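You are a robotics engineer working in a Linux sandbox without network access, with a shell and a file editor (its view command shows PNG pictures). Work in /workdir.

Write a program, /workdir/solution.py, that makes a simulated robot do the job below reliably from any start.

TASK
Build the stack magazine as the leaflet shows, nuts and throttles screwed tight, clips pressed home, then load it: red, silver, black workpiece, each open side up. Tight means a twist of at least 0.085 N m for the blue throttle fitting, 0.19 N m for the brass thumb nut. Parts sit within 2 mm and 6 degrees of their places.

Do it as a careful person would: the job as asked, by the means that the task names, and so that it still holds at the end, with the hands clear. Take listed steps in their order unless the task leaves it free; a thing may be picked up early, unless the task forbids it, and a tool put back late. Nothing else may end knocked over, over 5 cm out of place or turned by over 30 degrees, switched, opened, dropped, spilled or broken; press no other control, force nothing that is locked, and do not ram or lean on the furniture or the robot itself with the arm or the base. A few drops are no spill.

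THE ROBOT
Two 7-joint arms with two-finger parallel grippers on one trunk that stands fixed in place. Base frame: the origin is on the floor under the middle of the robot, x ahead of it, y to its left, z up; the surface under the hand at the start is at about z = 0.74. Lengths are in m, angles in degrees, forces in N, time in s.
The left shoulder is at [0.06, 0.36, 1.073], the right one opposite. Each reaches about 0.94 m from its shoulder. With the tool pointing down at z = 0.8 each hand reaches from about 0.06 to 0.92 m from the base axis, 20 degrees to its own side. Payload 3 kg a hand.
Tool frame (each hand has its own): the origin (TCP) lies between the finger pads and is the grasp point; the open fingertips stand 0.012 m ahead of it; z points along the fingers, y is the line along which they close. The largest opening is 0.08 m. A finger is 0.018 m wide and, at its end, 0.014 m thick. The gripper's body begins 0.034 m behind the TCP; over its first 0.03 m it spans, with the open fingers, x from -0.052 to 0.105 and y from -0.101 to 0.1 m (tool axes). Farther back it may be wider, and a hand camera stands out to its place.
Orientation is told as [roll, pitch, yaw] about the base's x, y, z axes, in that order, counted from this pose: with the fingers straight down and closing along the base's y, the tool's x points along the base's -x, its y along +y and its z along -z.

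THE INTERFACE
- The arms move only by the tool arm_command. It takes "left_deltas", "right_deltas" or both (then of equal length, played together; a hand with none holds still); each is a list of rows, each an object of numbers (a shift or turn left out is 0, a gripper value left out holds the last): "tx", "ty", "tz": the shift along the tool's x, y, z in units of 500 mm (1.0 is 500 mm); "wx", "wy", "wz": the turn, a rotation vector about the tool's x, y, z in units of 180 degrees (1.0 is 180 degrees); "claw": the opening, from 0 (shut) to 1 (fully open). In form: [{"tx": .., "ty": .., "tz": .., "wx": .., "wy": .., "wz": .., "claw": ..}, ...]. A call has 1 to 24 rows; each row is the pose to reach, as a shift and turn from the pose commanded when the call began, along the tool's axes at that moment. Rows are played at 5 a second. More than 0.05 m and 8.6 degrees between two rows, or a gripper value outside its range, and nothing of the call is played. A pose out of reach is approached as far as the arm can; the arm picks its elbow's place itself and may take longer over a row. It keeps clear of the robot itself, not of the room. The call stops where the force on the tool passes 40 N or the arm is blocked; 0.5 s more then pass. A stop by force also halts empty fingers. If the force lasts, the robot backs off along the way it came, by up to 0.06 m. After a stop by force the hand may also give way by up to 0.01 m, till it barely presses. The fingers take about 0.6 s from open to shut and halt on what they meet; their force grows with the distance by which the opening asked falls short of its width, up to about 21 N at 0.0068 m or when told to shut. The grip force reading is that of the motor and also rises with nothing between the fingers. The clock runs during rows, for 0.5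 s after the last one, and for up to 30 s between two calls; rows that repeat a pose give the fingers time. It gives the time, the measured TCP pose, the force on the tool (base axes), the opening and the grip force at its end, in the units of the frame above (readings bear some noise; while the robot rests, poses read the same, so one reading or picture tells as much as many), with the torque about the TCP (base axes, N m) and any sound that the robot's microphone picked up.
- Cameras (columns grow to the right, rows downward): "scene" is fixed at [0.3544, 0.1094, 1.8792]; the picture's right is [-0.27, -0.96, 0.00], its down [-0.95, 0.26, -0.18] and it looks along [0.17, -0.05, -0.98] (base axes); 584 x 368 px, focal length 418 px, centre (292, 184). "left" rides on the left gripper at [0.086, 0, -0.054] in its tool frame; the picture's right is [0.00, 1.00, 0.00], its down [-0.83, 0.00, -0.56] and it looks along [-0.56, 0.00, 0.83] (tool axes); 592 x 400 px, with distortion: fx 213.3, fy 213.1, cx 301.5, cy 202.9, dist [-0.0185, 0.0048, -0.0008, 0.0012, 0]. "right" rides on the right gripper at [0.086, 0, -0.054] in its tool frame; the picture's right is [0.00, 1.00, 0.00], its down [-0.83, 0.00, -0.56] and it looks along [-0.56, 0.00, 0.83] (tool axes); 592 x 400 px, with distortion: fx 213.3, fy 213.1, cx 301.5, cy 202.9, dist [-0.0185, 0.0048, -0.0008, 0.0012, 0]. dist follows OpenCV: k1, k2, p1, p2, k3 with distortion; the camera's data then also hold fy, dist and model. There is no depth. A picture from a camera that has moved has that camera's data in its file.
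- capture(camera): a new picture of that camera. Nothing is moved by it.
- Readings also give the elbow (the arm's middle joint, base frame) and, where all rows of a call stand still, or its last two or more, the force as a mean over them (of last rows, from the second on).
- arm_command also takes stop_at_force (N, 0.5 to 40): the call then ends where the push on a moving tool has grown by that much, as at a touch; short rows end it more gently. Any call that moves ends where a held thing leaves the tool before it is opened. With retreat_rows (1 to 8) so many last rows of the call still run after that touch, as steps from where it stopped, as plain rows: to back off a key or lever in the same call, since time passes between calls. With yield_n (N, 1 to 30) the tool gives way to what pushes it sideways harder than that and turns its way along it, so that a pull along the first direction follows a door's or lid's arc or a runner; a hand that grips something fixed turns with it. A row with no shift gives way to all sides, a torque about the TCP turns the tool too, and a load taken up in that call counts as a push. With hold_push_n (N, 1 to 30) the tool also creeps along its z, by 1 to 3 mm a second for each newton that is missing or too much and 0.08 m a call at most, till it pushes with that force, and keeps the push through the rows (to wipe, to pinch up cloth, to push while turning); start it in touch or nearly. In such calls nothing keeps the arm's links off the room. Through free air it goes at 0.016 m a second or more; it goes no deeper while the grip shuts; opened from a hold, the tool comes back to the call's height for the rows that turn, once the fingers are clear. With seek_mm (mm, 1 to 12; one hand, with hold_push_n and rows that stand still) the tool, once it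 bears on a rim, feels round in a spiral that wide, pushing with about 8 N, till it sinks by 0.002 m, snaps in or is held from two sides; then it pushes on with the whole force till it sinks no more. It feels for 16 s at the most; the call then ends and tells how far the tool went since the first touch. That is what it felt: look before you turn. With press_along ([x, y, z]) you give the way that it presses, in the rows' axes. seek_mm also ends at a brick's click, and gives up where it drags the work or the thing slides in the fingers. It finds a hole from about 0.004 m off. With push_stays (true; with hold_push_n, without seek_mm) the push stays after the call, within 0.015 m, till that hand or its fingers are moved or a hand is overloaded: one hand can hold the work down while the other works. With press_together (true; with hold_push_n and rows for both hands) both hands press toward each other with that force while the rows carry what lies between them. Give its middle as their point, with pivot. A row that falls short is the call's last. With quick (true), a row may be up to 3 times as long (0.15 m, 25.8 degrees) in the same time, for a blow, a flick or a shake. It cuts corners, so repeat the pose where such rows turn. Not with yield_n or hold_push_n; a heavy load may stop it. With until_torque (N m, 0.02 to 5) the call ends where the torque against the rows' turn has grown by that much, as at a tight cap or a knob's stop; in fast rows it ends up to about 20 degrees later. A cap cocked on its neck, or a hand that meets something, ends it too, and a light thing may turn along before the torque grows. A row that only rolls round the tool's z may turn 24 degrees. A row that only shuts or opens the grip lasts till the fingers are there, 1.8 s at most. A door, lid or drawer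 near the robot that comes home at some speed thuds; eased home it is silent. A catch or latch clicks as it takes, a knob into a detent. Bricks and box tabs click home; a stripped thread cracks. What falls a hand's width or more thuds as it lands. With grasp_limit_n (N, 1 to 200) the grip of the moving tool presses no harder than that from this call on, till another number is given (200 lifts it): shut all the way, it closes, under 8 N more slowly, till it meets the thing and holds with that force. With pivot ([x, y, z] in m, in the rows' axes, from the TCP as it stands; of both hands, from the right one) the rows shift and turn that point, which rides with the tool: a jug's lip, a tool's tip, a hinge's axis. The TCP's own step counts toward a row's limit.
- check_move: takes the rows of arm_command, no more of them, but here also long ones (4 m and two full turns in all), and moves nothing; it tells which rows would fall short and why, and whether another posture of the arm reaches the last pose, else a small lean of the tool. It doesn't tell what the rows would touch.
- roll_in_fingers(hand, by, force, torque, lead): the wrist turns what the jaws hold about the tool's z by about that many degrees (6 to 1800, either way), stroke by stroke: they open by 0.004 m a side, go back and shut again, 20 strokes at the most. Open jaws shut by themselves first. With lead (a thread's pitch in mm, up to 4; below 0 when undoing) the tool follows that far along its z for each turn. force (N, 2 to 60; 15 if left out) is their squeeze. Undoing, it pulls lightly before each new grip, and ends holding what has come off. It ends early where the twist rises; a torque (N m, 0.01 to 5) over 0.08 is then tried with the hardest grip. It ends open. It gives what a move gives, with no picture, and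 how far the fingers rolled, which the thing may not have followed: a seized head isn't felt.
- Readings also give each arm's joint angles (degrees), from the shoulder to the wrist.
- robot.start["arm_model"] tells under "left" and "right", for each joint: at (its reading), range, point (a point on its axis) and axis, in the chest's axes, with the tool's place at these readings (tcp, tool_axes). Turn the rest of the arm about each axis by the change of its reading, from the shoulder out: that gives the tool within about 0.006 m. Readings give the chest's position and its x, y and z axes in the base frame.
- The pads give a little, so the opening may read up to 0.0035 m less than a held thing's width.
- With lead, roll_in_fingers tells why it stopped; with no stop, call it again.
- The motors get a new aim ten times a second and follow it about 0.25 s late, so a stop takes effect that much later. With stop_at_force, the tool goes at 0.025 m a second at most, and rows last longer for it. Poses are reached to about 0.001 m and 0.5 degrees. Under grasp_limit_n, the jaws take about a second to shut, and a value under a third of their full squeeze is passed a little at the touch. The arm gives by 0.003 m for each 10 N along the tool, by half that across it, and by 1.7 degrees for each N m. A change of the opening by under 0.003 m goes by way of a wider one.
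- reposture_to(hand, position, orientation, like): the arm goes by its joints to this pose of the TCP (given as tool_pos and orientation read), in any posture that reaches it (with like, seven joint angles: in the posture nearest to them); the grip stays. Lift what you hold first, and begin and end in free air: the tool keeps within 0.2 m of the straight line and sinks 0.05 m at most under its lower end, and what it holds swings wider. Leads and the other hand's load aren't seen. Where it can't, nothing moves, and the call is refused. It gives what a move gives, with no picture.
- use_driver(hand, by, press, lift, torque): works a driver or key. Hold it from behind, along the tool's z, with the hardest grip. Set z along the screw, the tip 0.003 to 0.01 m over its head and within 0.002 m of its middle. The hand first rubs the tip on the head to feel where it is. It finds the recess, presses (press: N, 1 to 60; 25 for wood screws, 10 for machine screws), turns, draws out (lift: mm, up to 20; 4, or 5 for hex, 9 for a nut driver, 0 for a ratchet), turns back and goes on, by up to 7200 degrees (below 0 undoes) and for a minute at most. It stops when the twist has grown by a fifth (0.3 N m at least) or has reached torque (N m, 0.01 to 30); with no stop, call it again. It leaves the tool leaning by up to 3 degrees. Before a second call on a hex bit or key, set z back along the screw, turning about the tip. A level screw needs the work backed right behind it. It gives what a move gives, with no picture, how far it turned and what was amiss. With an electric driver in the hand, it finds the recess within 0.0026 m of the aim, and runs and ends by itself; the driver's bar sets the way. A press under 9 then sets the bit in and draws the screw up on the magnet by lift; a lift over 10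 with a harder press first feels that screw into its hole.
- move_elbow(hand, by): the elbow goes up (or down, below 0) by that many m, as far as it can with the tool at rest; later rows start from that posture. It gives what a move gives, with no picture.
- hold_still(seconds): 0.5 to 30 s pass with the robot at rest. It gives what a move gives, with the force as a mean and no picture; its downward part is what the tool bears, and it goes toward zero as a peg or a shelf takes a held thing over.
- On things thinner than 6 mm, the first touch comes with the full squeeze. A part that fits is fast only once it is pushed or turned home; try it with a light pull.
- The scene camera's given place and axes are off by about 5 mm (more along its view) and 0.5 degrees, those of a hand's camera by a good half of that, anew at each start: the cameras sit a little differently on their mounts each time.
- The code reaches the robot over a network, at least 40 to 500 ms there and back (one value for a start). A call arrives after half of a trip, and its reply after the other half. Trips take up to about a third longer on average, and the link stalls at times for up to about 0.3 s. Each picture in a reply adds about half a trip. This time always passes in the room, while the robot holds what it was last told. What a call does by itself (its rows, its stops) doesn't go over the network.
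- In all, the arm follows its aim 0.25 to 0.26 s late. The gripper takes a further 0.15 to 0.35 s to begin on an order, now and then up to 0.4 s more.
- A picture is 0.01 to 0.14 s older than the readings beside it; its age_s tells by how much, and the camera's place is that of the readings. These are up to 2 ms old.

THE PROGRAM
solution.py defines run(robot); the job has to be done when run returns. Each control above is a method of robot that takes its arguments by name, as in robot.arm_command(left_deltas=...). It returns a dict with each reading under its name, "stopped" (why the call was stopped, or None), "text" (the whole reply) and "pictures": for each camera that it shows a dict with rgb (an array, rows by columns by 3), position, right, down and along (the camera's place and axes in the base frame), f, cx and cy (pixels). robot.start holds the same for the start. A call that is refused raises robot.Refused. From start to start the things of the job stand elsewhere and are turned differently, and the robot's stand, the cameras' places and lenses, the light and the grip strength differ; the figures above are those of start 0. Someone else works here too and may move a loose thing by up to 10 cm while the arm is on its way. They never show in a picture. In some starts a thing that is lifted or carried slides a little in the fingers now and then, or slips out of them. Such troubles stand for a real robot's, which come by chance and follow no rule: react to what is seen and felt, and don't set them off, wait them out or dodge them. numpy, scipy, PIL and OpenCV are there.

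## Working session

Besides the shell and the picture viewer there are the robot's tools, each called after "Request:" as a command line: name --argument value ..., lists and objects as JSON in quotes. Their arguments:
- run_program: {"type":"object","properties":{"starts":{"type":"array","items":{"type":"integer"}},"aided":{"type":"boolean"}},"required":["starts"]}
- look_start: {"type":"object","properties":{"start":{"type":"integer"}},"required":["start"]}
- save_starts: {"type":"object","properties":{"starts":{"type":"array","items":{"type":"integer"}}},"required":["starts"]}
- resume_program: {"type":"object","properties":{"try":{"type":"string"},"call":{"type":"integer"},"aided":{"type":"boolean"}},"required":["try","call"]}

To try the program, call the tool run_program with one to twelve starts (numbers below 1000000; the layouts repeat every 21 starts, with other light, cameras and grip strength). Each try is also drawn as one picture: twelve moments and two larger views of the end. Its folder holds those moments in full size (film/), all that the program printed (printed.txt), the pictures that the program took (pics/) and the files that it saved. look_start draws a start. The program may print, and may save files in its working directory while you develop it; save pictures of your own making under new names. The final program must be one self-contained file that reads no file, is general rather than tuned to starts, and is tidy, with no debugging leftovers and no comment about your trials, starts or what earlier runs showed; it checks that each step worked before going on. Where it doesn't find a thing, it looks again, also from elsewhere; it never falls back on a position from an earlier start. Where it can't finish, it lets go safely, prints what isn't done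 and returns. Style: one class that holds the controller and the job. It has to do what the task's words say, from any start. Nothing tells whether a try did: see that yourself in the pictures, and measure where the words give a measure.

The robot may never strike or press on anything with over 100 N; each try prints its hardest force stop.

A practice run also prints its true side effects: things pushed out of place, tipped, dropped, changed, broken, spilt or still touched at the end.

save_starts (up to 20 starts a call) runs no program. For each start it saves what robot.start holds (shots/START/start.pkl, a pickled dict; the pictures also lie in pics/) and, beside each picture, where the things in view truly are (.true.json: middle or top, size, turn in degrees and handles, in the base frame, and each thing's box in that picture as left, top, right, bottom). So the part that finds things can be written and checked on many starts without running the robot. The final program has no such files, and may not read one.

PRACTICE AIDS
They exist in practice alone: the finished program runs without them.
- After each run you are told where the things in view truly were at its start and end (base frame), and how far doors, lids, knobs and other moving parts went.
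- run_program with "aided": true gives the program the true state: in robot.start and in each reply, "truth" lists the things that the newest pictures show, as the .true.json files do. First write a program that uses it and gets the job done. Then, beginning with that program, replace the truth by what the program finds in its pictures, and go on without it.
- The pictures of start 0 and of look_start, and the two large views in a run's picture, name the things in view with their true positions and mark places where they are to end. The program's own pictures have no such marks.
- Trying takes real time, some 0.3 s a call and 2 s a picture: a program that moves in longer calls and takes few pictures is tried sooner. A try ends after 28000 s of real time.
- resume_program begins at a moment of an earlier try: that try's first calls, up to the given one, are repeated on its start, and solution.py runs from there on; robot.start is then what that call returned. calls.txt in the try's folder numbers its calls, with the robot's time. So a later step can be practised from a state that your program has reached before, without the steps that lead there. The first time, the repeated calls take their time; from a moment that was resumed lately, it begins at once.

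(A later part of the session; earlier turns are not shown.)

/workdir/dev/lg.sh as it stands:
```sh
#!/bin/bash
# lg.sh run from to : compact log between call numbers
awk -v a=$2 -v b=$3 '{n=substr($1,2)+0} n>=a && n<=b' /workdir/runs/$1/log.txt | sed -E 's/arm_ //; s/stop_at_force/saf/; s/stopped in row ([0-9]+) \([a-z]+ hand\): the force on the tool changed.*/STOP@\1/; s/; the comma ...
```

```bash
cd /workdir/dev; export OMP_NUM_THREADS=1 OPENBLAS_NUM_THREADS=1; python hist.py 042_start162 reed | tail -12; python hist.py 042_start149 reed | tail; ./lg.sh 042_start149 50 66 200; ./lg.sh 042_start162 138 188 220; grep -n "KINDS = " -A22 src/a_geom.py
```

```text
1 black reed switch [0.545, -0.067, 0.772] -90.0 0
1 black reed switch [0.545, -0.113, 0.772] -90.0 0
275 black reed switch [0.544, -0.113, 0.798] -89.0 1
276 black reed switch [0.503, -0.15, 0.774] -154.0 38
277 black reed switch [0.491, -0.169, 0.746] -28.0 90
293 black reed switch [0.491, -0.17, 0.771] 45.0 90
294 black reed switch [0.463, -0.239, 0.771] 96.0 90
296 black reed switch [0.46, -0.24, 0.752] 165.0 89
297 black reed switch [0.46, -0.241, 0.746] -180.0 89
1 black reed switch [0.559, -0.123, 0.772] -90.0 0
1 black reed switch [0.559, -0.169, 0.772] -90.0 0
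166 black reed switch [0.559, -0.123, 0.798] -90.0 0
167 black reed switch [0.463, -0.085, 0.776] -169.0 38
168 black reed switch [0.246, -0.054, 0.018] -101.0 102
169 black reed switch [0.269, -0.078, 0.011] -137.0 180
[50] ## !located pin [641.5 -8.8 746.9] 152 tilt 90 [[641.4 -8.6 747. ] 152 tilt 89 m0.80 s0.70 c0.93,[616.1 5.4 771.3] 104 tilt 169 m0.65 s0.36 c0.62,[617.5 3.2 740. ] -0 m0.71 s0.32 c0.50]
[50] ## !plan draw pin [641.5 -8.8 746.9] 152 tilt 90 r lean 0 push 3.5 cost 45 -> [641.5 43.2 746.9] 152 tilt 90
[51] 151s l 23 at [581. 560.4 1047.4] [-0.1 0.2 -0.1] F [-0.6,0.7,-0.2] M [0.02,-0.01,-0.02] gap 80.0 0.1 | q [-38,3,17,118,-1,59,-20]
[52] 157s r 24 gap: 80.0 at [621.2 0.7 833.9] [0.1 -0.1 90.5] F [-0.3,0.2,0.6] M [0.01,-0.03,0.0] gap 79.7 0.1 | q [8,42,28,99,-26,46,-42]
[53] 158s r 1 gap: 80.0 at [621.7 0.2 828.2] [0.1 -0.1 90.4] F [0.2,0.3,0.3] M [0.01,-0.01,-0.03] gap 79.7 0.0 | q 
[54] ## see pin s0.55 c0.90 d [5.8 -3.4 1.6 -4.3 -5.5 0.6]
[55] 161s r 4 saf: 6,gap: 0.0 at [626.5 2.6 781.3] [4.9 -2. 94. ] F [0.0,0.1,-0.9] M [-0.01,0.02,-0.01] gap 0.0 19.6 | q 
[56] 163s r 14 saf: 2 at [626.9 2.3 766. ] [4.9 -2. 94. ] F [-1.9,0.0,0.6] M [-0.01,-0.03,0.01] gap 0.0 19.9 STOP@10
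[57] 167s r 15 hold_push_n: 3.5 at [626.3 62.2 754.1] [4.9 -2. 94. ] F [-0.1,0.0,-0.1] M [-0.03,-0.01,0.03] gap 0.0 19.9 | q [15,59,27,81,-26,50,-46]
[58] 168s r 4 at [626.2 61.8 783.7] [4.9 -2.1 94. ] F [-0.9,-0.2,-0.5] M [-0.01,0.04,-0.01] gap 0.0 20.1 | q 
[59] 169s r 3 gap: 80.0 at [627. 61.6 813.5] [5.3 -2.1 94.4] F [0.0,0.8,-1.3] M [0.01,-0.02,0.0] gap 80.1 0.0 | q 
[60] ## see pin s0.58 c0.93 #1 d [2.1 46.5 -16.8 -7. -3. 0.4]
[60] ## drawn [634.5 -6.1 746.9] 158 tilt 90
[60] ## !plan draw pin [634.5 -6.1 746.9] 158 tilt 90 l lean 0 push 3.5 cost 43 -> [634.5 45.9 746.9] 158 tilt 90
[61] 205s r 24 at [579.1 -529.6 1034.7] [0.5 0.2 4.6] F [0.4,-0.2,0.6] M [0.0,0.01,-0.01] gap 80.1 0.0 | q [-26,2,8,122,0,57,-23]
[62] 206s r 4 at [576.5 -560.7 1048.9] [0.4 -0.2 0.1] F [0.3,-0.9,0.0] M [0.0,0.04,-0.02] gap 80.1 0.0 | q 
[63] 212s l 24 gap: 80.0 at [616.9 0.9 829.2] [-0.1 0.1 -74.8] F [0.0,-0.2,0.3] M [0.01,-0.01,-0.01] gap 80.0 0.1 | q [6,43,30,99,-29,46,-25]
[64] ## see pin s0.69 c0.96 #2 d [-0. 0.2 -0.6 1.1 0. 0. ]
[64] ## !neighbours gone [reed]
[64] ## drawn [634.9 -6.6 746.9] 157 tilt 90
[65] 218s l 24 at [581.7 561. 1048.2] [-0.3 -0.2 0. ] F [-0.2,-0.3,0.1] M [-0.02,0.01,0.0] gap 80.0 0.1 | q [-36,3,15,118,-1,59,-21]
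[66] 218s l 1 at [581.7 560.8 1048.2] [-0.2 -0.2 -0.1] F [-0.4,0.5,-0.2] M [-0.02,0.0,-0.02] gap 80.0 0.1 | q 
[138] 356s r 3 gap: 80.0 at [624.3 -200.6 816.8] [-0.2 -33.9 150. ] F [-0.3,-0.6,-0.5] M [0.0,0.02,0.0] gap 79.5 0.1 | q 
[138] ## TRUE put (135,[0.621,-0.199,0.752],-120.0,90) -> (138,[0.62,-0.201,0.747],-121.0,90)
[138] ## plan pin [634.6 -207.5 746.9] -30 tilt 90 r lean 15 x -10 cost 85 -> [640. -124.2 746.9] -90 tilt 90
[139] 365s r 21 gap: 80.0 at [618.6 -203.5 819.1] [0. 15.1 60.2] F [-0.2,-0.8,-0.3] M [-0.02,-0.04,-0.01] gap 79.5 0.0 | q [41,35,-24,111,5,48,-44]
[140] ## see pin s0.71 c0.94 d [-0.7 -0.4 -0.1 -0.5 -2.4 -0. ]
[140] ## !neighbours gone [reed]
[140] ## !not picked gap 79.5
[141] 370s r 17 gap: 80.0 at [515.2 23.7 908. ] [-0.2 0.1 -0.3] F [0.4,0.5,-0.4] M [0.01,0.0,0.04] gap 79.5 0.0 | q [67,23,-28,117,15,44,30]
[143] 372s r 8 gap: 80.0 at [613.2 -65.2 909.6] [-0.1 0.2 0.3] F [0.1,-0.7,0.6] M [0.01,-0.01,0.03] gap 79.5 0.1 | q [56,28,-30,109,18,48,16]
[145] 375s r 8 gap: 80.0 at [515.2 -156.4 909.8] [0.1 -0.2 -0.1] F [-0.3,-0.3,0.4] M [0.0,-0.02,0.02] gap 79.5 0.0 | q [60,8,-35,137,8,36,19]
[147] 388s r 17 at [582.7 -561.2 1048.3] [0.1 -0.1 -0.1] F [0.0,1.0,0.6] M [-0.01,-0.01,-0.02] gap 79.5 0.1 | q [30,5,-53,118,5,59,-25]
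[148] 390s l 8 at [379.4 419.8 1044.8] [0. -0.1 -0.2] F [1.0,0.2,0.2] M [-0.01,-0.01,-0.01] gap 69.7 0.1 | q [-21,-40,10,159,7,61,-17]
[151] 393s l 8 at [381.6 168.3 1045.2] [-0.1 -0.1 0.1] F [0.8,-0.7,0.3] M [-0.02,-0.03,0.0] gap 69.7 0.0 | q [-6,-36,35,151,22,61,12]
[154] 396s l 6 at [577.3 172.1 1046. ] [0. 0.1 0.1] F [-0.7,0.1,0.3] M [0.0,-0.05,0.02] gap 69.7 0.1 | q [-19,2,39,120,-2,58,21]
[157] 398s l 6 at [762.7 172.9 1041.7] [0. 0.2 0.1] F [0.7,0.2,1.0] M [-0.01,0.03,-0.02] gap 69.7 0.1 | q [-8,39,33,72,-21,75,25]
[160] 401s l 7 at [758.3 410.3 1046.2] [-0.1 0.1 0.1] F [0.2,0.6,0.4] M [-0.01,0.01,0.0] gap 69.7 0.1 | q [-28,32,32,81,-17,71,5]
[163] 404s l 6 at [582.3 419.9 1045. ] [0.1 -0.3 0.1] F [0.6,0.0,-0.3] M [0.03,-0.03,0.01] gap 69.7 0.1 | q [-40,-3,33,125,2,57,-8]
[165] ## !located reed [736.2 42.7 781.4] -93 tilt 172 [[736.2 42.7 781.4] -93 tilt 172 m0.43 s0.39 c0.69,[512.5 -403.3 772.7] 87 tilt 86 m0.41 s0.31 c0.74,[501.4 -388.1 778.5] 107 tilt 91 m0.42 s0.32 c0.71]
[165] ## plan reed [736.2 42.7 781.4] -93 tilt 172 l lean 12 x 0 cost 30 -> [620. 120. 762.9] 0 tilt 180
[166] 426s r 8 at [580.1 -561.9 1048.7] [-0.1 0.2 -0.2] F [-0.8,-0.1,0.1] M [-0.01,-0.01,0.01] gap 79.5 0.1 | q [12,4,-33,118,2,59,-22]
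[167] 430s l 17 gap: 80.0 at [733.1 40.4 838.2] [-0.2 -12.1 -8.9] F [1.1,1.0,-0.7] M [0.0,0.0,0.02] gap 79.9 0.1 | q [5,50,26,86,-36,40,38]
[168] ## see reed s0.34 c0.82 d [-0.9 1.7 -0. 12.3 2.8 -7.3]
[168] ## !not picked gap 79.9
[168] ## plan reed [734.7 43.8 781.7] -159 tilt 175 l lean 6 x 0 cost 29 -> [620. 120. 762.9] 0 tilt 180
[169] 434s l 7 gap: 80.0 at [736.1 43.9 839.1] [-3.2 5.4 -1.6] F [-0.9,0.3,0.5] M [0.03,0.01,-0.02] gap 79.9 0.1 | q [5,59,30,68,-23,63,32]
[170] ## see reed s0.36 c0.89 d [0.8 0.7 -5.2 5.7 -0.6 -0.3]
[171] 436s l 2 saf: 10,gap: 22.0 at [732.5 41.9 814. ] [-2.2 -0.4 -0.5] F [0.3,0.5,0.9] M [-0.01,0.05,-0.01] gap 22.6 0.1 | q 
[172] 437s l 5 saf: 6 at [734.8 43.9 791. ] [-2.6 0. -1.1] F [0.4,-0.1,0.2] M [0.03,-0.03,-0.01] gap 22.6 0.0 | q 
[173] 439s l 3 saf: 6 at [733.5 43.2 784.3] [-2.5 -0.5 -0.6] F [-0.1,1.1,-0.8] M [-0.01,-0.02,0.01] gap 22.6 0.0 | q 
[174] 440s l 1 gap: 0.0 at [733.4 43.2 784.2] [-2.5 -0.5 -0.6] F [0.9,0.4,-0.7] M [0.04,0.0,-0.02] gap 0.0 15.1 | q 
[175] 441s l 1 gap: 22.0 at [733.5 43.2 784.2] [-2.6 0. -0.6] F [0.7,1.0,-0.4] M [-0.01,-0.02,0.0] gap 21.9 0.2 | q 
[176] 443s l 5 at [732.7 42.5 843.6] [-2.6 0. -0.6] F [0.5,0.3,0.0] M [-0.05,0.01,0.04] gap 21.9 0.1 | q 
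[176] ## !not picked gap 21.9
[176] ## plan reed [733.6 43.3 786.9] -118 tilt 170 l lean 10 x 0 cost 25 -> [620. 120. 762.9] 0 tilt 180
[177] 448s l 17 gap: 80.0 at [736.3 44. 842.2] [10.5 -2.4 -90.9] F [-0.1,0.9,0.3] M [0.01,-0.02,0.01] gap 80.0 0.1 | q [-5,55,39,84,-47,46,-40]
[178] ## see reed s0.40 c0.87 #1 d [-20. -9.7 -5. -1.8 11. 4.7]
[178] ## !not picked gap 80.0
[178] ## plan reed [742.5 63.4 792.6] 155 tilt 164 l lean 9 x 0 cost 22 -> [620. 120. 762.9] 0 tilt 180
[179] 450s l 6 gap: 80.0 at [742.3 61.9 849.1] [9. -2.5 -95.8] F [0.0,-1.4,0.2] M [0.0,-0.01,0.03] gap 80.0 0.0 | q [-8,55,41,84,-46,48,-48]
[180] ## see reed s0.48 c0.82 d [-5.7 -3.3 -9.8 -5. 3.2 -6.1]
[181] 453s l 2 saf: 10,gap: 35.0 at [744. 71.6 828.6] [2.6 -6.7 -91.2] F [-0.6,-0.7,-1.1] M [-0.05,-0.01,0.03] gap 35.1 0.0 | q 
[182] 454s l 5 saf: 6 at [747.2 68.2 805.7] [2.4 -6.2 -90.7] F [-0.3,-0.3,0.4] M [0.01,0.0,-0.03] gap 35.1 0.1 | q 
[183] 456s l 3 saf: 6 at [745.2 71.9 798.5] [2.9 -6. -90.8] F [0.6,0.8,-1.4] M [0.0,-0.01,-0.01] gap 35.1 0.1 | q 
[184] 457s l 1 gap: 0.0 at [744.9 71.7 797.6] [2.9 -6. -91.3] F [0.4,-0.1,-0.3] M [0.0,-0.02,0.03] gap 0.1 15.9 | q 
[185] 458s l 1 gap: 35.0 at [745. 71.8 797.6] [2.9 -6. -91.3] F [0.4,-0.6,0.7] M [0.04,-0.01,0.02] gap 35.3 0.0 | q 
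[186] 459s l 4 at [745. 70.5 858.5] [2.9 -6. -91.3] F [-0.3,-0.1,-0.2] M [0.0,0.01,0.0] gap 35.3 0.1 | q 
[186] ## !not picked gap 35.3
[186] ## plan reed [745.2 71. 801.3] 108 tilt 163 l lean 7 x 0 cost 21 -> [620. 120. 762.9] 0 tilt 180
[187] 462s l 3 gap: 80.0 at [745.6 71.5 858.8] [2.6 -6.6 -90.8] F [0.1,0.4,0.1] M [0.0,-0.02,-0.01] gap 80.2 0.1 | q 
[188] ## see reed s0.65 c0.76 d [-2.4 -0.6 -2.2 -1.2 1.8 -0.9]
```

```bash
cd /workdir; for k in 153 155 156; do echo "## $k"; grep '===\|!\|TRUE put' runs/042_start$k/job.txt | cut -c1-125; done; tail -12 runs/042_start152/job.txt | cut -c1-150
```

```text
## 153
[32] === TEST pin t=63
[43] === DROPPED (43, [0.486, -0.064, 0.747], 31.0, 90)
[51]   !located pin [494.5 -77.9 746.9] 122 tilt 90 ['[493.4 -78.5 746.9] 119 tilt 89 m0.85 s0.60 c0.90', '[480.  -58.5 772.2
[51]   !plan draw pin [494.5 -77.9 746.9] 122 tilt 90 r lean 10 push 0 cost 39 -> [468.5 -32.9 746.9] 122 tilt 90
[59]   !plan draw pin [499.1 -59.9 746.9] 132 tilt 90 r lean 10 push 0 cost 40 -> [473.1 -14.9 746.9] 132 tilt 90
[67]   !plan draw pin [495.4 -42.  746.9] 121 tilt 90 r lean 10 push 0 cost 40 -> [469.4   3.  746.9] 121 tilt 90
[69]   !neighbours gone ['reed']
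[75]   !located reed [720.7  43.1 782.4] 94 tilt 174 ['[720.7  43.1 782.4] 94 tilt 174 m0.47 s0.35 c0.82', '[722.1 127.2 753.
[84]   !not picked gap 22.1
[86]   !not picked gap 79.9
[88]   !neighbours gone ['throttle']
[88]   !not picked gap 79.9
[95]   !located throttle [626.4 -64.8 740. ] -0 ['[626.4 -64.8 740. ] -0 m0.77 s0.66 c0.54', '[529.4 -73.6 807.6] -151 tilt 1
[104]   !not picked gap 35.0
[112]   !not picked gap 35.1
[120]   !not picked gap 35.1
[128]   !not picked gap 34.9
[136]   !not picked gap 34.9
[144]   !not picked gap 35.0
[144] !! fetch the pin could not be picked up
[152]   !not picked gap 34.9
[154]   !not picked gap 79.9
[162]   !not picked gap 35.1
[170]   !not picked gap 35.1
[178]   !not picked gap 35.2
[186]   !not picked gap 35.2
[194]   !not picked gap 35.1
[202]   !not picked gap 35.1
[210]   !not picked gap 34.9
[218]   !not picked gap 34.7
[220]   !unseen reed s0.08 c0.31 #1 d [-10.3   0.3  -4.7 -81.2   4.1 146.4]
[220]   !not picked gap 79.9
[245]   !located reed [ 651.8 -337.1  771.4] -175 tilt 86 ['[ 651.8 -337.1  771.4] -175 tilt 86 m0.38 s0.37 c0.82', '[734.2  
[245] !! next_move no hand can get at the pin
[252]   !located pin [494.4 -42.6 746.9] 119 tilt 90 ['[493.7 -43.  746.7] 117 tilt 89 m0.82 s0.59 c0.90', '[480.  -22.7 771.
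[266]   TRUE put (263, [0.62, 0.061, 0.747], 0.0, 90) -> (266, [0.62, 0.061, 0.747], -1.0, 90)
[283]   TRUE put (280, [0.5, 0.28, 0.756], 0.0, 0) -> (283, [0.5, 0.28, 0.756], 0.0, 0)
[290] === OK pin (290, [0.499, 0.28, 0.78], 0.0, 0) 589s
[290] === TEST red workpiece t=708
[297] !!!CRASH Traceback (most recent call last):
    p=self.load; a=true(p.name,self.tool(p.hand)); old(self); job('  TRUE put',a,'->',true(p.name,p.frame))
## 155
[32] === TEST pin t=53
[44] === DROPPED (44, [0.522, -0.101, 0.747], 175.0, 90)
[52]   !located pin [ 521.2 -116.7  746.9] 87 tilt 90 ['[ 521.1 -116.5  746.7] 87 tilt 88 m0.92 s0.57 c0.90', '[522.2 -67.4 7
[67]   TRUE put (64, [0.52, 0.02, 0.747], -3.0, 90) -> (67, [0.52, 0.02, 0.747], -3.0, 90)
[82]   TRUE put (79, [0.54, 0.24, 0.758], 90.0, 2) -> (82, [0.539, 0.24, 0.756], 90.0, 0)
[91] === OK pin (91, [0.539, 0.241, 0.781], 90.0, 0) 101s
[91] === TEST stop t=209
[99]   TRUE put (96, [0.54, 0.259, 0.756], 90.0, 0) -> (99, [0.54, 0.26, 0.756], 90.0, 0)
[113]   TRUE put (110, [0.52, 0.02, 0.756], 0.0, 0) -> (113, [0.52, 0.02, 0.756], 0.0, 0)
[125] === DROPPED (125, [0.524, -0.015, 0.749], -25.0, 90)
[132]   !located stop [533.  -27.5 748.8] 127 tilt 90 ['[533.  -27.5 749.5] 128 tilt 91 m0.84 s0.73 c0.96', '[523.1 -15.9 765
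[148]   TRUE put (145, [0.54, -0.04, 0.756], 0.0, 0) -> (148, [0.54, -0.04, 0.756], 0.0, 0)
[157] === OK stop (157, [0.54, -0.039, 0.78], 0.0, 0) 75s
[157] === TEST throttle t=346
[165]   TRUE put (162, [0.541, -0.041, 0.756], 0.0, 0) -> (165, [0.54, -0.041, 0.756], 0.0, 0)
[169]   !reposture left
[179] === DROPPED (179, [0.834, 0.04, 0.757], -38.0, 0)
[185]   !located throttle [519.9  14.3 748. ] -87 tilt 90 ['[519.8  14.3 749.4] -87 tilt 90 m0.63 s0.57 c0.65', '[715.4 161.1
[199]   TRUE put (196, [0.834, 0.04, 0.757], -38.0, 0) -> (199, [0.834, 0.04, 0.757], -38.0, 0)
[208] === OK throttle (208, [0.834, 0.04, 0.757], -38.0, 0) 57s
[208] === TEST pin t=444
[216]   TRUE put (213, [0.834, 0.04, 0.757], -38.0, 0) -> (216, [0.834, 0.04, 0.757], -38.0, 0)
[228] === DROPPED (228, [0.583, 0.203, 0.747], 70.0, 90)
[234]   !located pin [598.2 197.7 746.9] 159 tilt 90 ['[597.9 198.  746.9] 160 tilt 89 m0.88 s0.66 c0.92', '[572.4 207.5 773.
[248]   TRUE put (245, [0.557, 0.341, 0.747], 60.0, 90) -> (248, [0.559, 0.344, 0.747], 61.0, 90)
[256]   !reach ['far as the arm can: row 8 (row 8: joint 6 at its end (1 is at the shoulder); short by 0.005 m and 6.0 degree
[259]   !reposture left
[267]   TRUE put (264, [0.539, 0.26, 0.756], 7.0, 6) -> (267, [0.585, 0.277, 0.756], -148.0, 180)
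[269]   !unseen pin s0.18 c0.45 #1 d [37.5 15.5 -0.   0.   0.   0. ]
[269]   !not picked gap 79.7
[275]   !located pin [584.8 277.5 771.5] 0 tilt 180 ['[582.7 277.1 771.9] -158 tilt 174 m0.60 s0.70 c0.67', '[607.  283.6 751
[279]   !reach ['far as the arm can: row 5 (row 5: joint 6 at its end (1 is at the shoulder); short by 0.007 m and 0.0 degree
[280]   !reach ['far as the arm can: row 3 (row 3: joint 6 at its end (1 is at the shoulder); short by 0.004 m and 0.0 degree
[282]   !not picked gap 24.9
[287]   !reach ['far as the arm can: row 2 (row 2: joint 6 at its end (1 is at the shoulder); short by 0.004 m and 0.0 degree
[289]   !not picked gap 24.7
[290]   !reach ['r as the arm can: row 12 (row 12: joint 6 at its end (1 is at the shoulder); short by 0.001 m and 5.0 degree
[291]   !reach ['far as the arm can: row 2 (row 2: joint 6 at its end (1 is at the shoulder); short by 0.002 m and 3.0 degree
[294]   !reposture left
[298]   !reach [' as the arm can: row 2 (row 2: joint 2, 5 at its end (1 is at the shoulder); short by 0.017 m and 1.0 degree
[299]   !reach [' as the arm can: row 3 (row 3: joint 2, 5 at its end (1 is at the shoulder); short by 0.007 m and 1.0 degree
[301]   !not picked gap 24.9
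[304]   !reach [' as the arm can: row 2 (row 2: joint 2, 5 at its end (1 is at the shoulder); short by 0.017 m and 1.0 degree
[305]   !reach [' as the arm can: row 3 (row 3: joint 2, 5 at its end (1 is at the shoulder); short by 0.006 m and 1.0 degree
[307]   !not picked gap 24.6
[318]   !reposture left
[325]   TRUE put (322, [0.539, 0.261, 0.756], -178.0, 180) -> (325, [0.538, 0.261, 0.756], -178.0, 180)
[333]   !reach ['s the arm can: row 18 (row 18: joint 2, 7 at its end (1 is at the shoulder); short by 0.003 m and 3.0 degree
[335]   !reach [' as the arm can: row 1 (row 1: joint 2, 7 at its end (1 is at the shoulder); short by 0.004 m and 3.0 degree
[338]   TRUE put (335, [0.538, 0.243, 0.794], 98.0, 99) -> (338, [0.403, 0.193, 0.007], -148.0, 90)
[340]   !unseen pin s0.11 c0.00 #1 d [ -0.9  17.1 -14.8 -94.8  -0.9   0.9]
[340]   !not picked gap 80.1
[344]   !reposture left
[345] !!!CRASH Traceback (most recent call last):
    part=A.persist(A.fetch,st); job('=== OK',name,true(name,A.tool(part.hand)),f'{DEV.t-t0:.0f}s')
## 156
[32] === TEST pin t=57
[44] === DROPPED (44, [0.456, 0.023, 0.747], -57.0, 90)
[51]   !located pin [469.6  31.3 746.9] -148 tilt 90 ['[469.3  31.6 747.4] -147 tilt 89 m0.87 s0.61 c0.92', '[428.    5.5 746
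[67]   TRUE put (64, [0.499, 0.022, 0.756], 27.0, 8) -> (67, [0.541, 0.059, 0.747], -53.0, 90)
[69]   !unseen pin s0.30 c0.50 #1 d [29.  15.1  0.   0.   0.   0. ]
[69]   !not picked gap 80.1
[77]   !located pin [554.   68.4 746.9] -144 tilt 90 ['[553.6  68.5 748.4] -143 tilt 92 m0.89 s0.63 c0.89', '[533.2  53.9 771
[81]   !reposture right
[95]   TRUE put (92, [0.519, -0.341, 0.747], -60.0, 90) -> (95, [0.517, -0.34, 0.747], -60.0, 90)
[109]   TRUE put (106, [0.519, -0.339, 0.756], 56.0, 7) -> (109, [0.533, -0.366, 0.747], 27.0, 90)
[110]   !reach [' as the arm can: row 1 (row 1: joint 6, 7 at its end (1 is at the shoulder); short by 0.015 m and 1.0 degree
[111]   !not picked gap 80.0
[112]   !reach ['s the arm can: row 13 (row 13: joint 6, 7 at its end (1 is at the shoulder); short by 0.004 m and 7.0 degree
[113]   !reach [' as the arm can: row 1 (row 1: joint 6, 7 at its end (1 is at the shoulder); short by 0.008 m and 0.0 degree
[114]   !reach [' as the arm can: row 1 (row 1: joint 6, 7 at its end (1 is at the shoulder); short by 0.009 m and 1.0 degree
[115]   !reposture right
[117]   !not picked gap 80.0
[119]   !unseen pin s0.38 c0.50  d [ 0.9 -1.6 -0.   0.   0.  -0. ]
[119]   !not picked gap 80.0
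[125]   !located pin [ 525.  -351.1  746.9] -63 tilt 90 ['[ 524.2 -351.5  747.4] -62 tilt 91 m0.89 s0.65 c0.90', '[ 546.4 -39
[133]   !reach ['r as the arm can: row 16 (row 16: joint 5 at its end (1 is at the shoulder); short by 0.003 m and 6.0 degree
[135]   !reach ['far as the arm can: row 1 (row 1: joint 5 at its end (1 is at the shoulder); short by 0.004 m and 3.0 degree
[138]   TRUE put (135, [0.523, -0.344, 0.788], 110.0, 20) -> (138, [0.523, -0.346, 0.747], 48.0, 90)
[140]   !unseen pin s0.34 c0.50 #1 d [ -1.2 -20.5  -0.   -0.   -0.   -0. ]
[140]   !not picked gap 80.0
[143]   !reposture right
[149]   !located pin [ 511.1 -335.   746.9] -42 tilt 90 ['[ 511.4 -334.8  745.6] -44 tilt 86 m0.78 s0.63 c0.88', '[ 530.1 -35
[164]   TRUE put (161, [0.518, -0.341, 0.747], -60.0, 90) -> (164, [0.52, -0.343, 0.747], -60.0, 90)
[178]   TRUE put (175, [0.52, -0.339, 0.757], 59.0, 7) -> (178, [0.549, -0.394, 0.747], 27.0, 90)
[180]   !unseen pin s0.35 c0.54 #1 d [51.3 -2.9 -0.   0.  -0.  -0. ]
[180]   !not picked gap 79.9
[180] !! fetch the pin could not be picked up
[185]   !reposture right
[189]   !located pin [ 556.5 -408.9  746.9] 118 tilt 90 ['[ 554.9 -409.5  746.8] 115 tilt 88 m0.86 s0.58 c0.90', '[ 540.9 -38
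[204]   TRUE put (201, [0.521, -0.34, 0.756], -115.0, 2) -> (204, [0.521, -0.34, 0.756], -115.0, 0)
[211] === OK pin (211, [0.52, -0.34, 0.78], -115.0, 2) 367s
[211] === TEST sensor t=481
[219]   TRUE put (216, [0.521, -0.34, 0.756], -115.0, 1) -> (219, [0.521, -0.34, 0.756], -115.0, 0)
[234]   TRUE put (17, [0.674, 0.371, 0.752], 151.0, 0) -> (17, [0.674, 0.371, 0.752], 151.0, 0)
[246] === DROPPED (246, [0.459, 0.162, 0.749], -50.0, 90)
[254]   !located sensor [449.  168.5 751. ] 148 tilt 90 ['[449.2 168.5 750.4] 149 tilt 88 m0.86 s0.69 c0.96', '[469.7 155.6 7
[256]   !not picked gap 79.9
[271]   TRUE put (268, [0.48, 0.16, 0.752], -180.0, 1) -> (271, [0.48, 0.16, 0.752], -180.0, 0)
[280] === OK sensor (280, [0.479, 0.159, 0.776], -178.0, 0) 94s
[280] === TEST stop t=644
[288]   TRUE put (285, [0.519, 0.142, 0.752], -88.0, 0) -> (288, [0.519, 0.142, 0.752], -88.0, 0)
[298] === DROPPED (298, [0.473, 0.174, 0.749], 127.0, 90)
[303]   !reposture left
[309]   !located stop [459.  180.2 748.8] -23 tilt 90 ['[459.  180.2 748.5] -24 tilt 90 m0.84 s0.72 c0.96', '[469.  175.8 740
[313] !!!CRASH Traceback (most recent call last):
    part=A.persist(A.fetch,st); job('=== OK',name,true(name,A.tool(part.hand)),f'{DEV.t-t0:.0f}s')
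              ~~~~~~~~~^^^^^^^^^^^^^^^^^^^^^^^^^^^^^^^^^^
  File "solution.py", line 1948, in new
    try: r = old(self, *a, **k)
             ~~~^^^^^^^^^^^^^^^
  File "solution.py", line 1071, in call
    reply = getattr(self.robot, control)(**arguments)
  File "solution.py", line 1919, in f
    if DEV.t > DEV.cap: raise SystemError('time cap')
                        ^^^^^^^^^^^^^^^^^^^^^^^^^^^^^
SystemError: time cap

[318] end 0 sim 739.1 real 1162
```

```bash
cd /workdir/dev; grep -n "def vanished" -A14 src/b_see.py; grep -n "def agreement" -A22 src/b_see.py; grep -n "def rate" -A12 src/b_see.py;  grep -n "def nearest_views" -A8 src/b_see.py; grep -n "LIKELY\|^SURE\|^STANDING\|^PROPPED\|^LEVELS\|ATTEMPTS =" src/[abc]*.py; grep -n "^KINDS" -A20 src/*.py; grep -h '!reach' ../runs/035*/job.txt ../runs/028*/job.txt ../runs/040*/job.txt | cut -c1-150 | head -30
```

```text
258:def vanished(part, view, others):
259-    """Whether the part's place is close and wholly in the picture, and shows nothing of its colours."""
260-    corners = apply(inv(camera(view)) @ part.frame, np.array(list(product(*zip(*bounds(part.shape))))))
261-    pixels = project(view, corners)
262-    if norm(corners.mean(0)) > 0.3 or np.any(pixels < 0) or np.any(pixels > view.labels.shape[::-1]):
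263-        return False
264-    share = agreement(part, [view], others)
265-    return share is not None and share < 0.1
266-
267-
268-def open_end_found(part, view):
269-    """The part's frame; that of a workpiece is turned over if the view shows a plain end for its open one, or the reverse."""
270-    if not part.name.endswith("workpiece"):
271-        return part.frame
272-    flip, spots = shift(z=0.025) @ turn("x", 180), grid(*[np.linspace(-0.0155, 0.0155, 32)] * 2)
221:def agreement(part, views, others=()):
222-    """The share of the part that has its own colours in the views (small patches count more), None if out of sight."""
223-    colours = np.array([COLOURS.index(s.colour or "any") for s in part.shape] + [UNSEEN])
224-    expected, shown = [], []
225-    for view in views:
226-        corners = apply(inv(camera(view)) @ part.frame, np.array(list(product(*zip(*bounds(part.shape))))))
227-        pixels, size = project(view, corners), np.array(view.labels.shape[::-1])
228-        low, high = np.clip(pixels.min(0), 0, size - 1).astype(int), np.clip(pixels.max(0), 0, size - 1).astype(int)
229-        if corners[:, 2].max() < 0.03 or np.any(high <= low):
230-            continue
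231-        step = int(np.sqrt(np.prod(high - low) / 4000)) + 1
232-        pixels = grid(np.arange(low[0], high[0], step), np.arange(low[1], high[1], step)).reshape(-1, 2)
233-        eye = inv(part.frame) @ camera(view)
234-        rays = sight_lines(view, pixels) @ eye[:3, :3].T
235-        depth, which = trace(part.shape, eye[:3, 3], rays)
236-        labels = view.labels[pixels[:, 1], pixels[:, 0]]
237-        keep = (colours[which] != UNSEEN) & (labels != UNSEEN)
238-        keep[keep] = ~covered(view, apply(part.frame, eye[:3, 3] + depth[keep, None] * rays[keep]), others)
239-        expected += list(colours[which[keep]])
240-        shown += list(labels[keep])
241-    if len(expected) < 25:
242-        return None
243-    counts = np.bincount(expected)
248:def rate(part, guess, views, slack, others, pivot=None):
249-    """The part fitted to the views from a first guess, with how well they bear out its edges and its colours."""
250-    trial = Record(name=part.name, shape=part.shape, frame=guess)
251-    others = [other for other in others if distance(other.frame, guess) < 0.35]
252-    trial.support = fit(trial, views, slack, (7, 5, 3, 2.5, 2.5), others, pivot)
253-    trial.colour = agreement(trial, views, others) or 0.0
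254-    trial.merit = trial.support + trial.colour
255-    return trial
256-
257-
258-def vanished(part, view, others):
259-    """Whether the part's place is close and wholly in the picture, and shows nothing of its colours."""
260-    corners = apply(inv(camera(view)) @ part.frame, np.array(list(product(*zip(*bounds(part.shape))))))
77:def nearest_views(views, frame):
78-    """The four views that show this place best."""
79-    spot = frame[None, None, :3, 3] + 0.01 * UP
80-    showing = [view for view in views if labels_at(view, spot)[0, 0] != UNSEEN]
81-    return sorted(showing, key=lambda view: norm((inv(camera(view)) @ frame)[:3, 3] * [1.5, 1.5, 1]))[:4]
82-
83-
84-def colour_map(views, points):
85-    """For each point the share of the views that show each colour there; near and steep views count most."""
src/c_plan.py:487:STANDING = (8, 8, 0, 0, 0, 12)
src/c_plan.py:488:PROPPED = (8, 8, 6, 12, 12, 12)
src/c_plan.py:491:LEVELS = (0, 0.014, 0.028, 0.044)
src/c_plan.py:492:LIKELY, SURE = 1.1, 1.6
src/c_plan.py:494:ATTEMPTS = 6
src/c_plan.py:230:KINDS = {
src/c_plan.py-231-    "plate": kind(360, 1, []),
src/c_plan.py-232-    "holder": kind(360, 1, []),
src/c_plan.py-233-    "bridge": kind(180, 1, [(0, 9.5, yaw, 58, 0) for yaw in range(0, 180, 15)], 20),
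src/c_plan.py-234-    "rail": kind(180, 2, [(x, tip, 0, 16, x ** 2 / 300 + cost) for x in (0, 25, -25, 45, -45, 66, -66)
src/c_plan.py-235-                          for tip, cost in ((11, 0), (18, LOOSE_GRIP))], 47),
src/c_plan.py-236-    "cylinder": kind(360, 1, both_ways(3, 3, 0, 18, 0) + [spec for x, tip in product((-44, 44), (6, 15.5))
src/c_plan.py-237-                                                           for spec in both_ways(x, tip, 0, 22, LOOSE_GRIP + tip / 2)], 10, clips=True),
src/c_plan.py-238-    "pusher": kind(360, 1, both_ways(-17, 7, 0, 41, 0) + both_ways(11.2, 14.5, 90, 73.7, 7)
src/c_plan.py-239-                   + both_ways(30, 7, 0, 41, LOOSE_GRIP) + both_ways(0, 15.5, 0, 41, 2 * LOOSE_GRIP), 27),
src/c_plan.py-240-    "tube": kind(0, 1, [(0, 45, 0, 49.6, 0)], 11.5),
src/c_plan.py-241-    "red workpiece": kind(0, 1, [(0, 14, 0, 39.6, 0)], 11),
src/c_plan.py-242-    "stop": kind(180, 1, [(0, 8, 90, 18, 1), (0, 8, 0, 55.5, 0)], 27),
src/c_plan.py-243-    "silver workpiece": kind(0, 1, [(0, 14, 0, 39.6, 0)], 11),
src/c_plan.py-244-    "black workpiece": kind(0, 1, [(0, 14, 0, 39.6, 0)], 11),
src/c_plan.py-245-    "nut": kind(0, 2, [(0, 14.5, 0, 24.2, 0)], 11.5, thread=5.9, torque=0.22, turn_at=26.7),
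src/c_plan.py-246-    "throttle": kind(0, 2, [(0, 16, 0, 16, 0)], 6.3, thread=2.3, torque=0.115, turn_at=23.5, relay=30),
src/c_plan.py-247-    "sensor": kind(360, 1, both_ways(0, 8, 0, 25.2, 0) + both_ways(-1.6, 8, 90, 18.7, LOOSE_GRIP), 6.5, clips=True),
src/c_plan.py-248-    "pin": kind(0, 1, [(0, 19.5, 0, 13.6, 0)], 17.2, relay=40),
src/c_plan.py-249-    "reed": kind(180, 2, [(0, 9, 0, 23.2, 0), (0, 12, 90, 11.2, LOOSE_GRIP)], 12.3, clips=True),
src/c_plan.py-250-}
[240]   !reach ['far as the arm can: row 5 (row 5: joint 7 at its end (1 is at the shoulder); short by 0.001 m and 7.0 degrees)']
[242]   !reach ['far as the arm can: row 1 (row 1: joint 7 at its end (1 is at the shoulder); short by 0.004 m and 3.0 degrees)']
```

```bash
cd /workdir/dev; grep -n "def stretch" -B1 -A62 src/c_plan.py; ./lg.sh 042_start156 128 137 200;  ./lg.sh 042_start155 329 337 200; ./lg.sh 042_start152 163 171 200; ./lg.sh 042_start162 70 86 200
```

```text
125-
126:def stretch(hand, tool):
127-    """The distance from the shoulder to the wrist; the arm is straight at 0.719 m."""
128-    offset = tool[:3, 3] - 0.207 * tool[:3, 2] - shoulder(hand)
129-    along = offset @ tool[:3, 2]
130-    return np.hypot(along, norm(offset - along * tool[:3, 2]) - 0.088)
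131-
132-
133-def lean_of(tool):
134-    """The rotation vector that takes straight down to where the fingers point."""
135-    axis = np.cross(-UP, tool[:3, 2])
136-    return axis / (norm(axis) + 1e-12) * np.arctan2(norm(axis), -tool[2, 2])
137-
138-
139-def middle_yaw(hand, point):
140-    """The yaw at which the last joint is in the middle of its range when the tool is at this point."""
141-    offset = point - shoulder(hand)
142-    return np.degrees(np.arctan2(offset[1], offset[0])) - 45 * side_of(hand)
143-
144-
145-def wrist_turn(hand, tool):
146-    """How far the last joint is from the middle of its range, which is 164 degrees either way."""
147-    return wrap(heading(inv(twist(np.r_[0, 0, 0, lean_of(tool)])) @ tool @ DOWN) - middle_yaw(hand, tool[:3, 3]))
148-
149-
150-def tool_at(point, lean, yaw):
151-    return twist(np.r_[point, lean]) @ turn("z", yaw) @ DOWN
152-
153-
154-def raised(frame, height):
155-    return shift(z=height) @ frame
156-
157-
158-def pose_cost(hand, tool, points, maps):
159-    """What speaks against this pose of the hand: inf if it is out of reach or would touch something."""
160-    reach = stretch(hand, tool)
161-    if not 0.3 < reach < 0.714 or tool[1, 3] * side_of(hand) < -0.25:
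162-        return np.inf
163-    wrist, placed = abs(wrist_turn(hand, tool)), apply(tool, points)
164-    spots = cells(placed)
165-    tight = [np.any(placed[:, 2] < heights[spots]) for heights in maps]
166-    if tight[0] or wrist > 154:
167-        return np.inf
168-    return (3 * tight[1] + tight[2] + (max(reach - 0.66, 0) / 0.03) ** 2 + (max(reach - 0.704, 0) / 0.004) ** 2
169-            + (max(wrist - 90, 0) / 45) ** 3 + wrist / 400 + (np.degrees(norm(lean_of(tool))) / 15) ** 1.5)
170-
171-
172-def detours(ends):
173-    """The corners of several ways between two states of the hand: straight, bowed to a side, or drawn back."""
174-    along = (ends[1] - ends[0])[:2]
175-    across = np.array([-along[1], along[0]]) / (norm(along) + 1e-9)
176-    for bow, back in [(bow, 0) for bow in (0, 0.05, -0.05, 0.1, -0.1)] + [(0, back) for back in (0.06, 0.12, 0.2)]:
177-        corners = ends[0] + np.outer((0, 0, 1, 1) if back else (0, 0.3, 0.7, 1), ends[1] - ends[0])
178-        lowest, highest = np.minimum(ends[:, :2].min(0), (0.6, -0.25)), np.maximum(ends[:, :2].max(0), (0.7, 0.25))
179-        highest[0] = max(highest[0] - back, lowest[0])
180-        corners[1:3, :2] = np.clip(corners[1:3, :2] + bow * across, lowest, highest)
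181-        yield corners
182-
183-
184-def route(hand, start, goal, points, heights, stride):
185-    """Poses from start to goal, on the shortest and lowest way that lets these points (tool frame) pass over the heights."""
186-    ends = np.array([np.r_[end[:3, 3], lean_of(end), middle_yaw(hand, end[:3, 3]) + wrist_turn(hand, end)]
187-                     for end in (start, goal)])
188-    scale, ways = np.array([1, 1, 0, 0.2, 0.2, 0.2, 0.002]), []
[128] 307s r 2 saf: 10,gap: 25.0 at [536.9 -375. 786. ] [-0.5 -22.7 116.9] F [0.0,-0.1,-0.3] M [0.03,-0.02,0.02] gap 24.9 0.1 | q 
[129] 309s r 5 saf: 6 at [537.6 -374.9 762.7] [0. -22.9 116.8] F [0.1,1.0,-0.2] M [-0.02,0.0,-0.02] gap 24.9 0.0 | q 
[130] 310s r 3 saf: 6 at [536.5 -376.1 756.3] [0. -22.9 116.7] F [0.3,-0.5,-0.3] M [0.01,-0.04,-0.05] gap 24.9 0.0 | q 
[131] 311s r 1 gap: 0.0 at [536.6 -376.2 756.6] [0. -22.9 116.7] F [-0.4,0.4,-0.1] M [0.0,-0.01,0.01] gap 12.6 40.1 | q 
[132] 312s r 3 at [536.4 -376.4 779.9] [0. -22.9 116.7] F [-0.5,0.0,0.1] M [0.0,-0.03,0.03] gap 12.6 40.3 | q 
[132] ## picked gap 12.6
[133] 318s r 22 at [516.3 -346.3 802.4] [-18.7 47.2 159.9] F [-0.6,1.6,-0.4] M [-0.01,-0.05,-0.04] gap 12.6 40.0 right hand out of reach,approached as far as the arm can: row 16 (row 16: joint 5 at it
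[133] ## !reach [r as the arm can: row 16 (row 16: joint 5 at its end (1 is at the shoulder); short by 0.003 m and 6.0 degrees)]
[134] ## held pin s0.70 c0.97 d [-0.8 -0. -0.5 -0. 0. -0. ]
[135] 320s r 6 saf: 5 at [516.7 -346.6 802.2] [-18.1 47.8 160.4] F [-0.6,-0.6,-0.4] M [-0.02,0.03,-0.04] gap 12.6 40.0 right hand out of reach,approached as far as the arm can: row 1 (row 1: joint 5 a
[135] ## !reach [far as the arm can: row 1 (row 1: joint 5 at its end (1 is at the shoulder); short by 0.004 m and 3.0 degrees)]
[136] 321s r 1 gap: 21.6 at [516.1 -346.8 802. ] [-18.2 47.8 160.3] F [0.2,0.4,-0.4] M [0.01,-0.05,-0.05] gap 21.6 0.0 | q 
[137] 323s r 4 at [516.1 -345.3 831.6] [-18.2 47.7 160.3] F [0.6,-0.3,-0.1] M [-0.02,-0.02,0.0] gap 21.6 0.0 | q 
[329] 684s l 5 saf: 6 at [538.2 262.3 766.8] [-0.4 -34.3 -60.1] F [-0.2,-0.4,-0.3] M [0.03,0.0,0.0] gap 24.6 0.0 | q 
[330] 686s l 3 saf: 6 at [537.2 263.6 761.1] [-0.1 -33.8 -59.8] F [0.6,-0.2,0.4] M [0.0,0.01,-0.03] gap 24.6 0.2 | q 
[331] 687s l 1 gap: 0.0 at [537.2 263.3 761.2] [-0.1 -33.8 -59.8] F [0.3,-0.3,0.5] M [0.01,0.0,-0.01] gap 12.4 44.9 | q 
[332] 688s l 3 at [537.2 263. 786.9] [-0.1 -33.9 -59.8] F [1.6,0.7,-0.3] M [-0.04,0.05,0.03] gap 12.4 44.2 | q 
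[332] ## picked gap 12.4
[333] 695s l 24 at [534. 244.4 798.5] [27.4 42.5 -147.8] F [0.0,0.9,-0.5] M [-0.01,-0.01,-0.04] gap 12.4 44.4 left hand out of reach,approached as far as the arm can: row 18 (row 18: joint 2,7 at its 
[333] ## !reach [s the arm can: row 18 (row 18: joint 2,7 at its end (1 is at the shoulder); short by 0.003 m and 3.0 degrees)]
[334] ## held pin s0.53 c0.91 d [0. -0.1 -0.6 -0.4 -0.1 0. ]
[335] 696s l 7 saf: 5 at [533.3 242.9 797.1] [27.3 42.8 -147.9] F [-0.2,-0.4,-0.1] M [0.01,0.03,-0.01] gap 12.4 43.8 left hand out of reach,approached as far as the arm can: row 1 (row 1: joint 2,7 at
[335] ## !reach [ as the arm can: row 1 (row 1: joint 2,7 at its end (1 is at the shoulder); short by 0.004 m and 3.0 degrees)]
[336] 697s l 1 gap: 21.4 at [533.4 242.9 797.2] [27.3 42.8 -147.9] F [-0.8,-0.5,0.2] M [-0.01,-0.01,0.0] gap 21.6 0.1 | q 
[337] 698s l 4 at [533.2 242.1 827.3] [27.3 42.8 -147.9] F [0.0,0.5,-0.6] M [0.01,0.01,0.01] gap 21.6 0.0 heard: thud | q [119,98,-66,148,153,48,-207]
[337] ## heard thud
[163] 370s l 3 saf: 6 at [492.1 225.5 756. ] [0.3 -34. -30.6] F [-0.1,-1.0,0.2] M [0.01,-0.01,-0.01] gap 34.4 0.1 | q 
[164] 372s l 1 gap: 0.0 at [492.1 225.5 756. ] [0.3 -34. -30.6] F [-0.3,0.2,-0.2] M [-0.01,0.0,0.02] gap 23.4 23.0 | q 
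[165] 373s l 3 at [491.5 225.5 780.8] [0.3 -34. -30.6] F [0.5,0.2,-0.5] M [0.0,-0.04,-0.01] gap 23.4 23.4 | q 
[165] ## picked gap 23.4
[166] 378s l 24 at [471.6 219.2 794.8] [17.3 51.3 -159.2] F [0.2,0.2,0.2] M [-0.01,-0.01,-0.05] gap 23.4 22.6 left hand out of reach,approached as far as the arm can: row 23 (row 23: joint 2,7 at its 
[166] ## !reach [s the arm can: row 23 (row 23: joint 2,7 at its end (1 is at the shoulder); short by 0.002 m and 5.0 degrees)]
[167] 379s l 4 at [470.7 218.6 794.9] [16.2 51.7 -160.4] F [0.3,0.0,0.2] M [0.02,0.02,0.02] gap 23.4 22.8 left hand out of reach,approached as far as the arm can: row 1 (row 1: joint 2,7 at its end (1
[167] ## !reach [ as the arm can: row 1 (row 1: joint 2,7 at its end (1 is at the shoulder); short by 0.002 m and 4.0 degrees)]
[168] ## held reed s0.77 c0.92 d [-0.8 -0.1 0.5 0. 0.8 -0.2]
[169] 381s l 6 saf: 5 at [469.4 217.9 794. ] [15.4 52.2 -161. ] F [-0.1,0.4,-0.3] M [-0.01,-0.01,0.01] gap 23.4 22.6 left hand out of reach,approached as far as the arm can: row 1 (row 1: joint 2,7 at
[169] ## !reach [ as the arm can: row 1 (row 1: joint 2,7 at its end (1 is at the shoulder); short by 0.004 m and 2.0 degrees)]
[170] 382s l 1 gap: 32.4 at [469.4 218. 793.9] [15.4 52.2 -161. ] F [-0.1,-0.6,0.5] M [0.03,0.0,-0.02] gap 32.5 0.1 | q 
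[171] 383s l 4 at [469. 217.1 823.8] [15.4 52.1 -161. ] F [-0.1,0.4,0.1] M [-0.01,0.03,0.02] gap 32.5 0.0 | q 
[70] 176s r 5 saf: 6 at [645.2 -151.2 762.7] [-0.2 -25.9 91. ] F [0.1,-0.3,0.2] M [0.01,-0.01,-0.02] gap 25.2 0.0 | q 
[71] 178s r 3 saf: 6 at [647.7 -152.9 756.1] [0.2 -26.1 91.2] F [1.1,-0.9,0.4] M [0.03,-0.01,0.02] gap 25.2 0.1 | q 
[72] 179s r 1 gap: 0.0 at [647.7 -153. 756.2] [0.2 -26.1 91.2] F [-0.1,0.0,-0.4] M [0.01,0.01,-0.01] gap 12.6 20.7 | q 
[73] 180s r 3 at [646.6 -154.1 781. ] [0.2 -26. 91.2] F [0.8,0.7,-0.9] M [-0.03,0.03,0.0] gap 12.6 21.1 | q 
[73] ## picked gap 12.6
[74] 186s r 24 at [510.5 -189.5 802.5] [-31.3 42.3 159.2] F [0.8,0.9,-0.4] M [-0.02,0.01,0.03] gap 12.5 21.2 right hand out of reach,approached as far as the arm can: row 21 (row 21: joint 5 at its en
[74] ## !reach [r as the arm can: row 21 (row 21: joint 5 at its end (1 is at the shoulder); short by 0.004 m and 4.0 degrees)]
[75] 187s r 3 at [511.1 -188.9 841.5] [-31.7 42.7 158.9] F [0.1,0.0,-0.2] M [-0.02,-0.02,0.03] gap 12.6 21.1 | q 
[76] 193s r 24 at [593.4 -272.6 948.4] [-4.5 -11.3 42.1] F [-1.2,-0.8,-0.5] M [0.0,0.05,-0.01] gap 12.6 21.0 | q [-74,79,95,130,-85,77,15]
[77] 196s r 12 at [620.9 -299.3 1050.3] [-0.3 0.2 0.4] F [0.1,0.9,0.0] M [-0.01,0.0,0.01] gap 12.6 20.9 | q [-67,67,102,111,-65,92,46]
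[78] 200s repo r 0 position: [0.62,-0.3,1.05],orientation: [0,0,0],like: [0,10,0,115,0,55,0] at [620.4 -299.9 1049.9] [0.1 -0.1 -0.1] F [0.7,0.0,-0.3] M [0.01,0.01,-0.04] gap 12.7 20.7 | q 
[78] ## !reposture right
[79] 208s r 24 at [537.7 -238.2 851.5] [-38.9 12.8 120. ] F [-0.1,0.6,-1.1] M [-0.01,-0.01,-0.01] gap 12.7 20.9 | q [-66,42,68,142,-139,27,-6]
[80] 210s r 15 at [509.2 -216.7 834. ] [-33.5 45.1 151.3] F [-0.2,0.2,0.5] M [-0.01,0.01,-0.01] gap 12.5 21.1 right hand out of reach,approached as far as the arm can: row 7 (row 7: joint 5 at its end
[80] ## !reach [far as the arm can: row 7 (row 7: joint 5 at its end (1 is at the shoulder); short by 0.004 m and 2.0 degrees)]
[81] 212s r 3 at [508.2 -217.3 873.1] [-33.5 45. 151.7] F [1.2,0.7,0.4] M [0.01,0.01,0.04] gap 12.5 20.8 | q 
[82] 217s r 24 at [598. -284.2 967.6] [-3.7 -10.8 34.8] F [0.2,-0.2,0.2] M [-0.02,-0.03,0.0] gap 12.5 21.2 | q [-75,76,97,128,-82,77,21]
[83] 220s r 10 at [620.4 -300.2 1050. ] [-0.1 -0.3 0. ] F [-0.4,-0.2,0.6] M [0.02,-0.04,-0.01] gap 12.5 21.0 | q [-68,66,101,112,-64,91,47]
[84] 225s repo r 0 position: [0.62,-0.3,1.05],orientation: [0,0,0],like: [0,10,0,115,0,55,0] at [620.4 -300. 1049.5] [0.1 -0.1 -0.2] F [0.2,0.6,-1.0] M [-0.01,0.01,0.03] gap 12.5 20.9 | q 
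[84] ## !reposture right
[85] 232s r 24 at [537. -239.2 853.1] [-38.8 12.6 120.2] F [-0.5,-0.5,0.4] M [-0.04,-0.02,-0.01] gap 12.5 20.6 | q [-65,40,67,142,-139,26,-5]
[86] 234s r 15 at [508.8 -218.1 834.4] [-33.6 45.3 151.6] F [0.0,-0.3,0.7] M [0.0,-0.01,-0.02] gap 12.5 20.6 right hand out of reach,approached as far as the arm can: row 7 (row 7: joint 5 at its end 
[86] ## !reach [far as the arm can: row 7 (row 7: joint 5 at its end (1 is at the shoulder); short by 0.004 m and 2.0 degrees)]
[86] ## !! travel the right arm was held up on its way
```

```bash
cd /workdir/dev; head -c 1500 ../runs/042_start156/log.txt | head -5; cat > q1.py <<'E'
import re,glob,numpy as np
from scipy.spatial.transform import Rotation as R
import matplotlib; matplotlib.use('Agg')
E
python q1.py 2>&1 | tail -1; grep -m3 "out of reach" ../runs/042_start156/log.txt | cut -c1-500
```

```text
[1] 2s arm_ l 8  at [ 381.4  419.5 1045. ] [0. 0. 0.] F [0.6, 0.0, -1.2] M [-0.01, -0.02, -0.02] gap 80.0 0.1 | q [-3, -39, -7, 159, -5, 61, -6]
[4] 5s arm_ l 8  at [ 380.2  168.9 1042.7] [0.1 0.  0. ] F [0.5, 0.9, 0.3] M [-0.02, 0.04, -0.01] gap 80.0 0.0 | q [13, -30, 17, 152, 10, 58, 23]
[7] 8s arm_ l 6  at [ 580.4  172.2 1046.6] [0. 0. 0.] F [-0.5, -0.2, 0.1] M [-0.01, -0.01, 0.02] gap 80.0 0.1 | q [6, 2, 14, 119, -1, 58, 20]
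[10] 10s arm_ l 6  at [ 760.8  168.1 1048.7] [0. 0. 0.] F [-0.9, -1.0, 0.9] M [-0.02, 0.01, 0.04] gap 80.0 0.1 | q [7, 35, 11, 72, -7, 74, 19]
[13] 13s arm_ l 8  at [ 760.6  413.9 1043.3] [0. 0. 0.] F [0.2, -0.3, 0.2] M [-0.01, 0.0, 0.0] gap 80.0 0.1 | q [-9, 29, 6, 82, -3, 69, -3]
ModuleNotFoundError: No module named 'matplotlib'
[110] 268s arm_ r 20 {'gap': 80.0} at [ 514.2 -332.4  827.9] [ -1.4  56.4 120.1] F [0.4, -0.4, 0.2] M [0.02, -0.04, 0.04] gap 80.0 0.1 right hand out of reach, approached as far as the arm can: row 1 (row 1: joint 6, 7 at its end (1 is at the shoulder); short by 0.015 m and 1.0 degrees) | q [70, 56, -38, 123, 129, -32, -209]
[112] 272s arm_ r 20 {'gap': 80.0} at [ 524.8 -357.9  850.1] [-15.   10.8  67.7] F [0.4, -0.3, -0.6] M [0.02, 0.05, 0.03] gap 80.0 0.0 right hand out of reach, approached as far as the arm can: row 13 (row 13: joint 6, 7 at its end (1 is at the shoulder); short by 0.004 m and 7.0 degrees) | q [15, 29, -2, 117, 148, -32, -210]
[113] 273s arm_ r 3  at [ 523.6 -358.4  856.6] [-15.5  10.6  67.6] F [0.7, -0.5, -0.7] M [-0.01, -0.01, -0.01] gap 80.0 0.1 right hand out of reach, approached as far as the arm can: row 1 (row 1: joint 6, 7 at its end (1 is at the shoulder); short by 0.008 m and 0.0 degrees) | q [15, 27, -2, 117, 148, -32, -210]
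```

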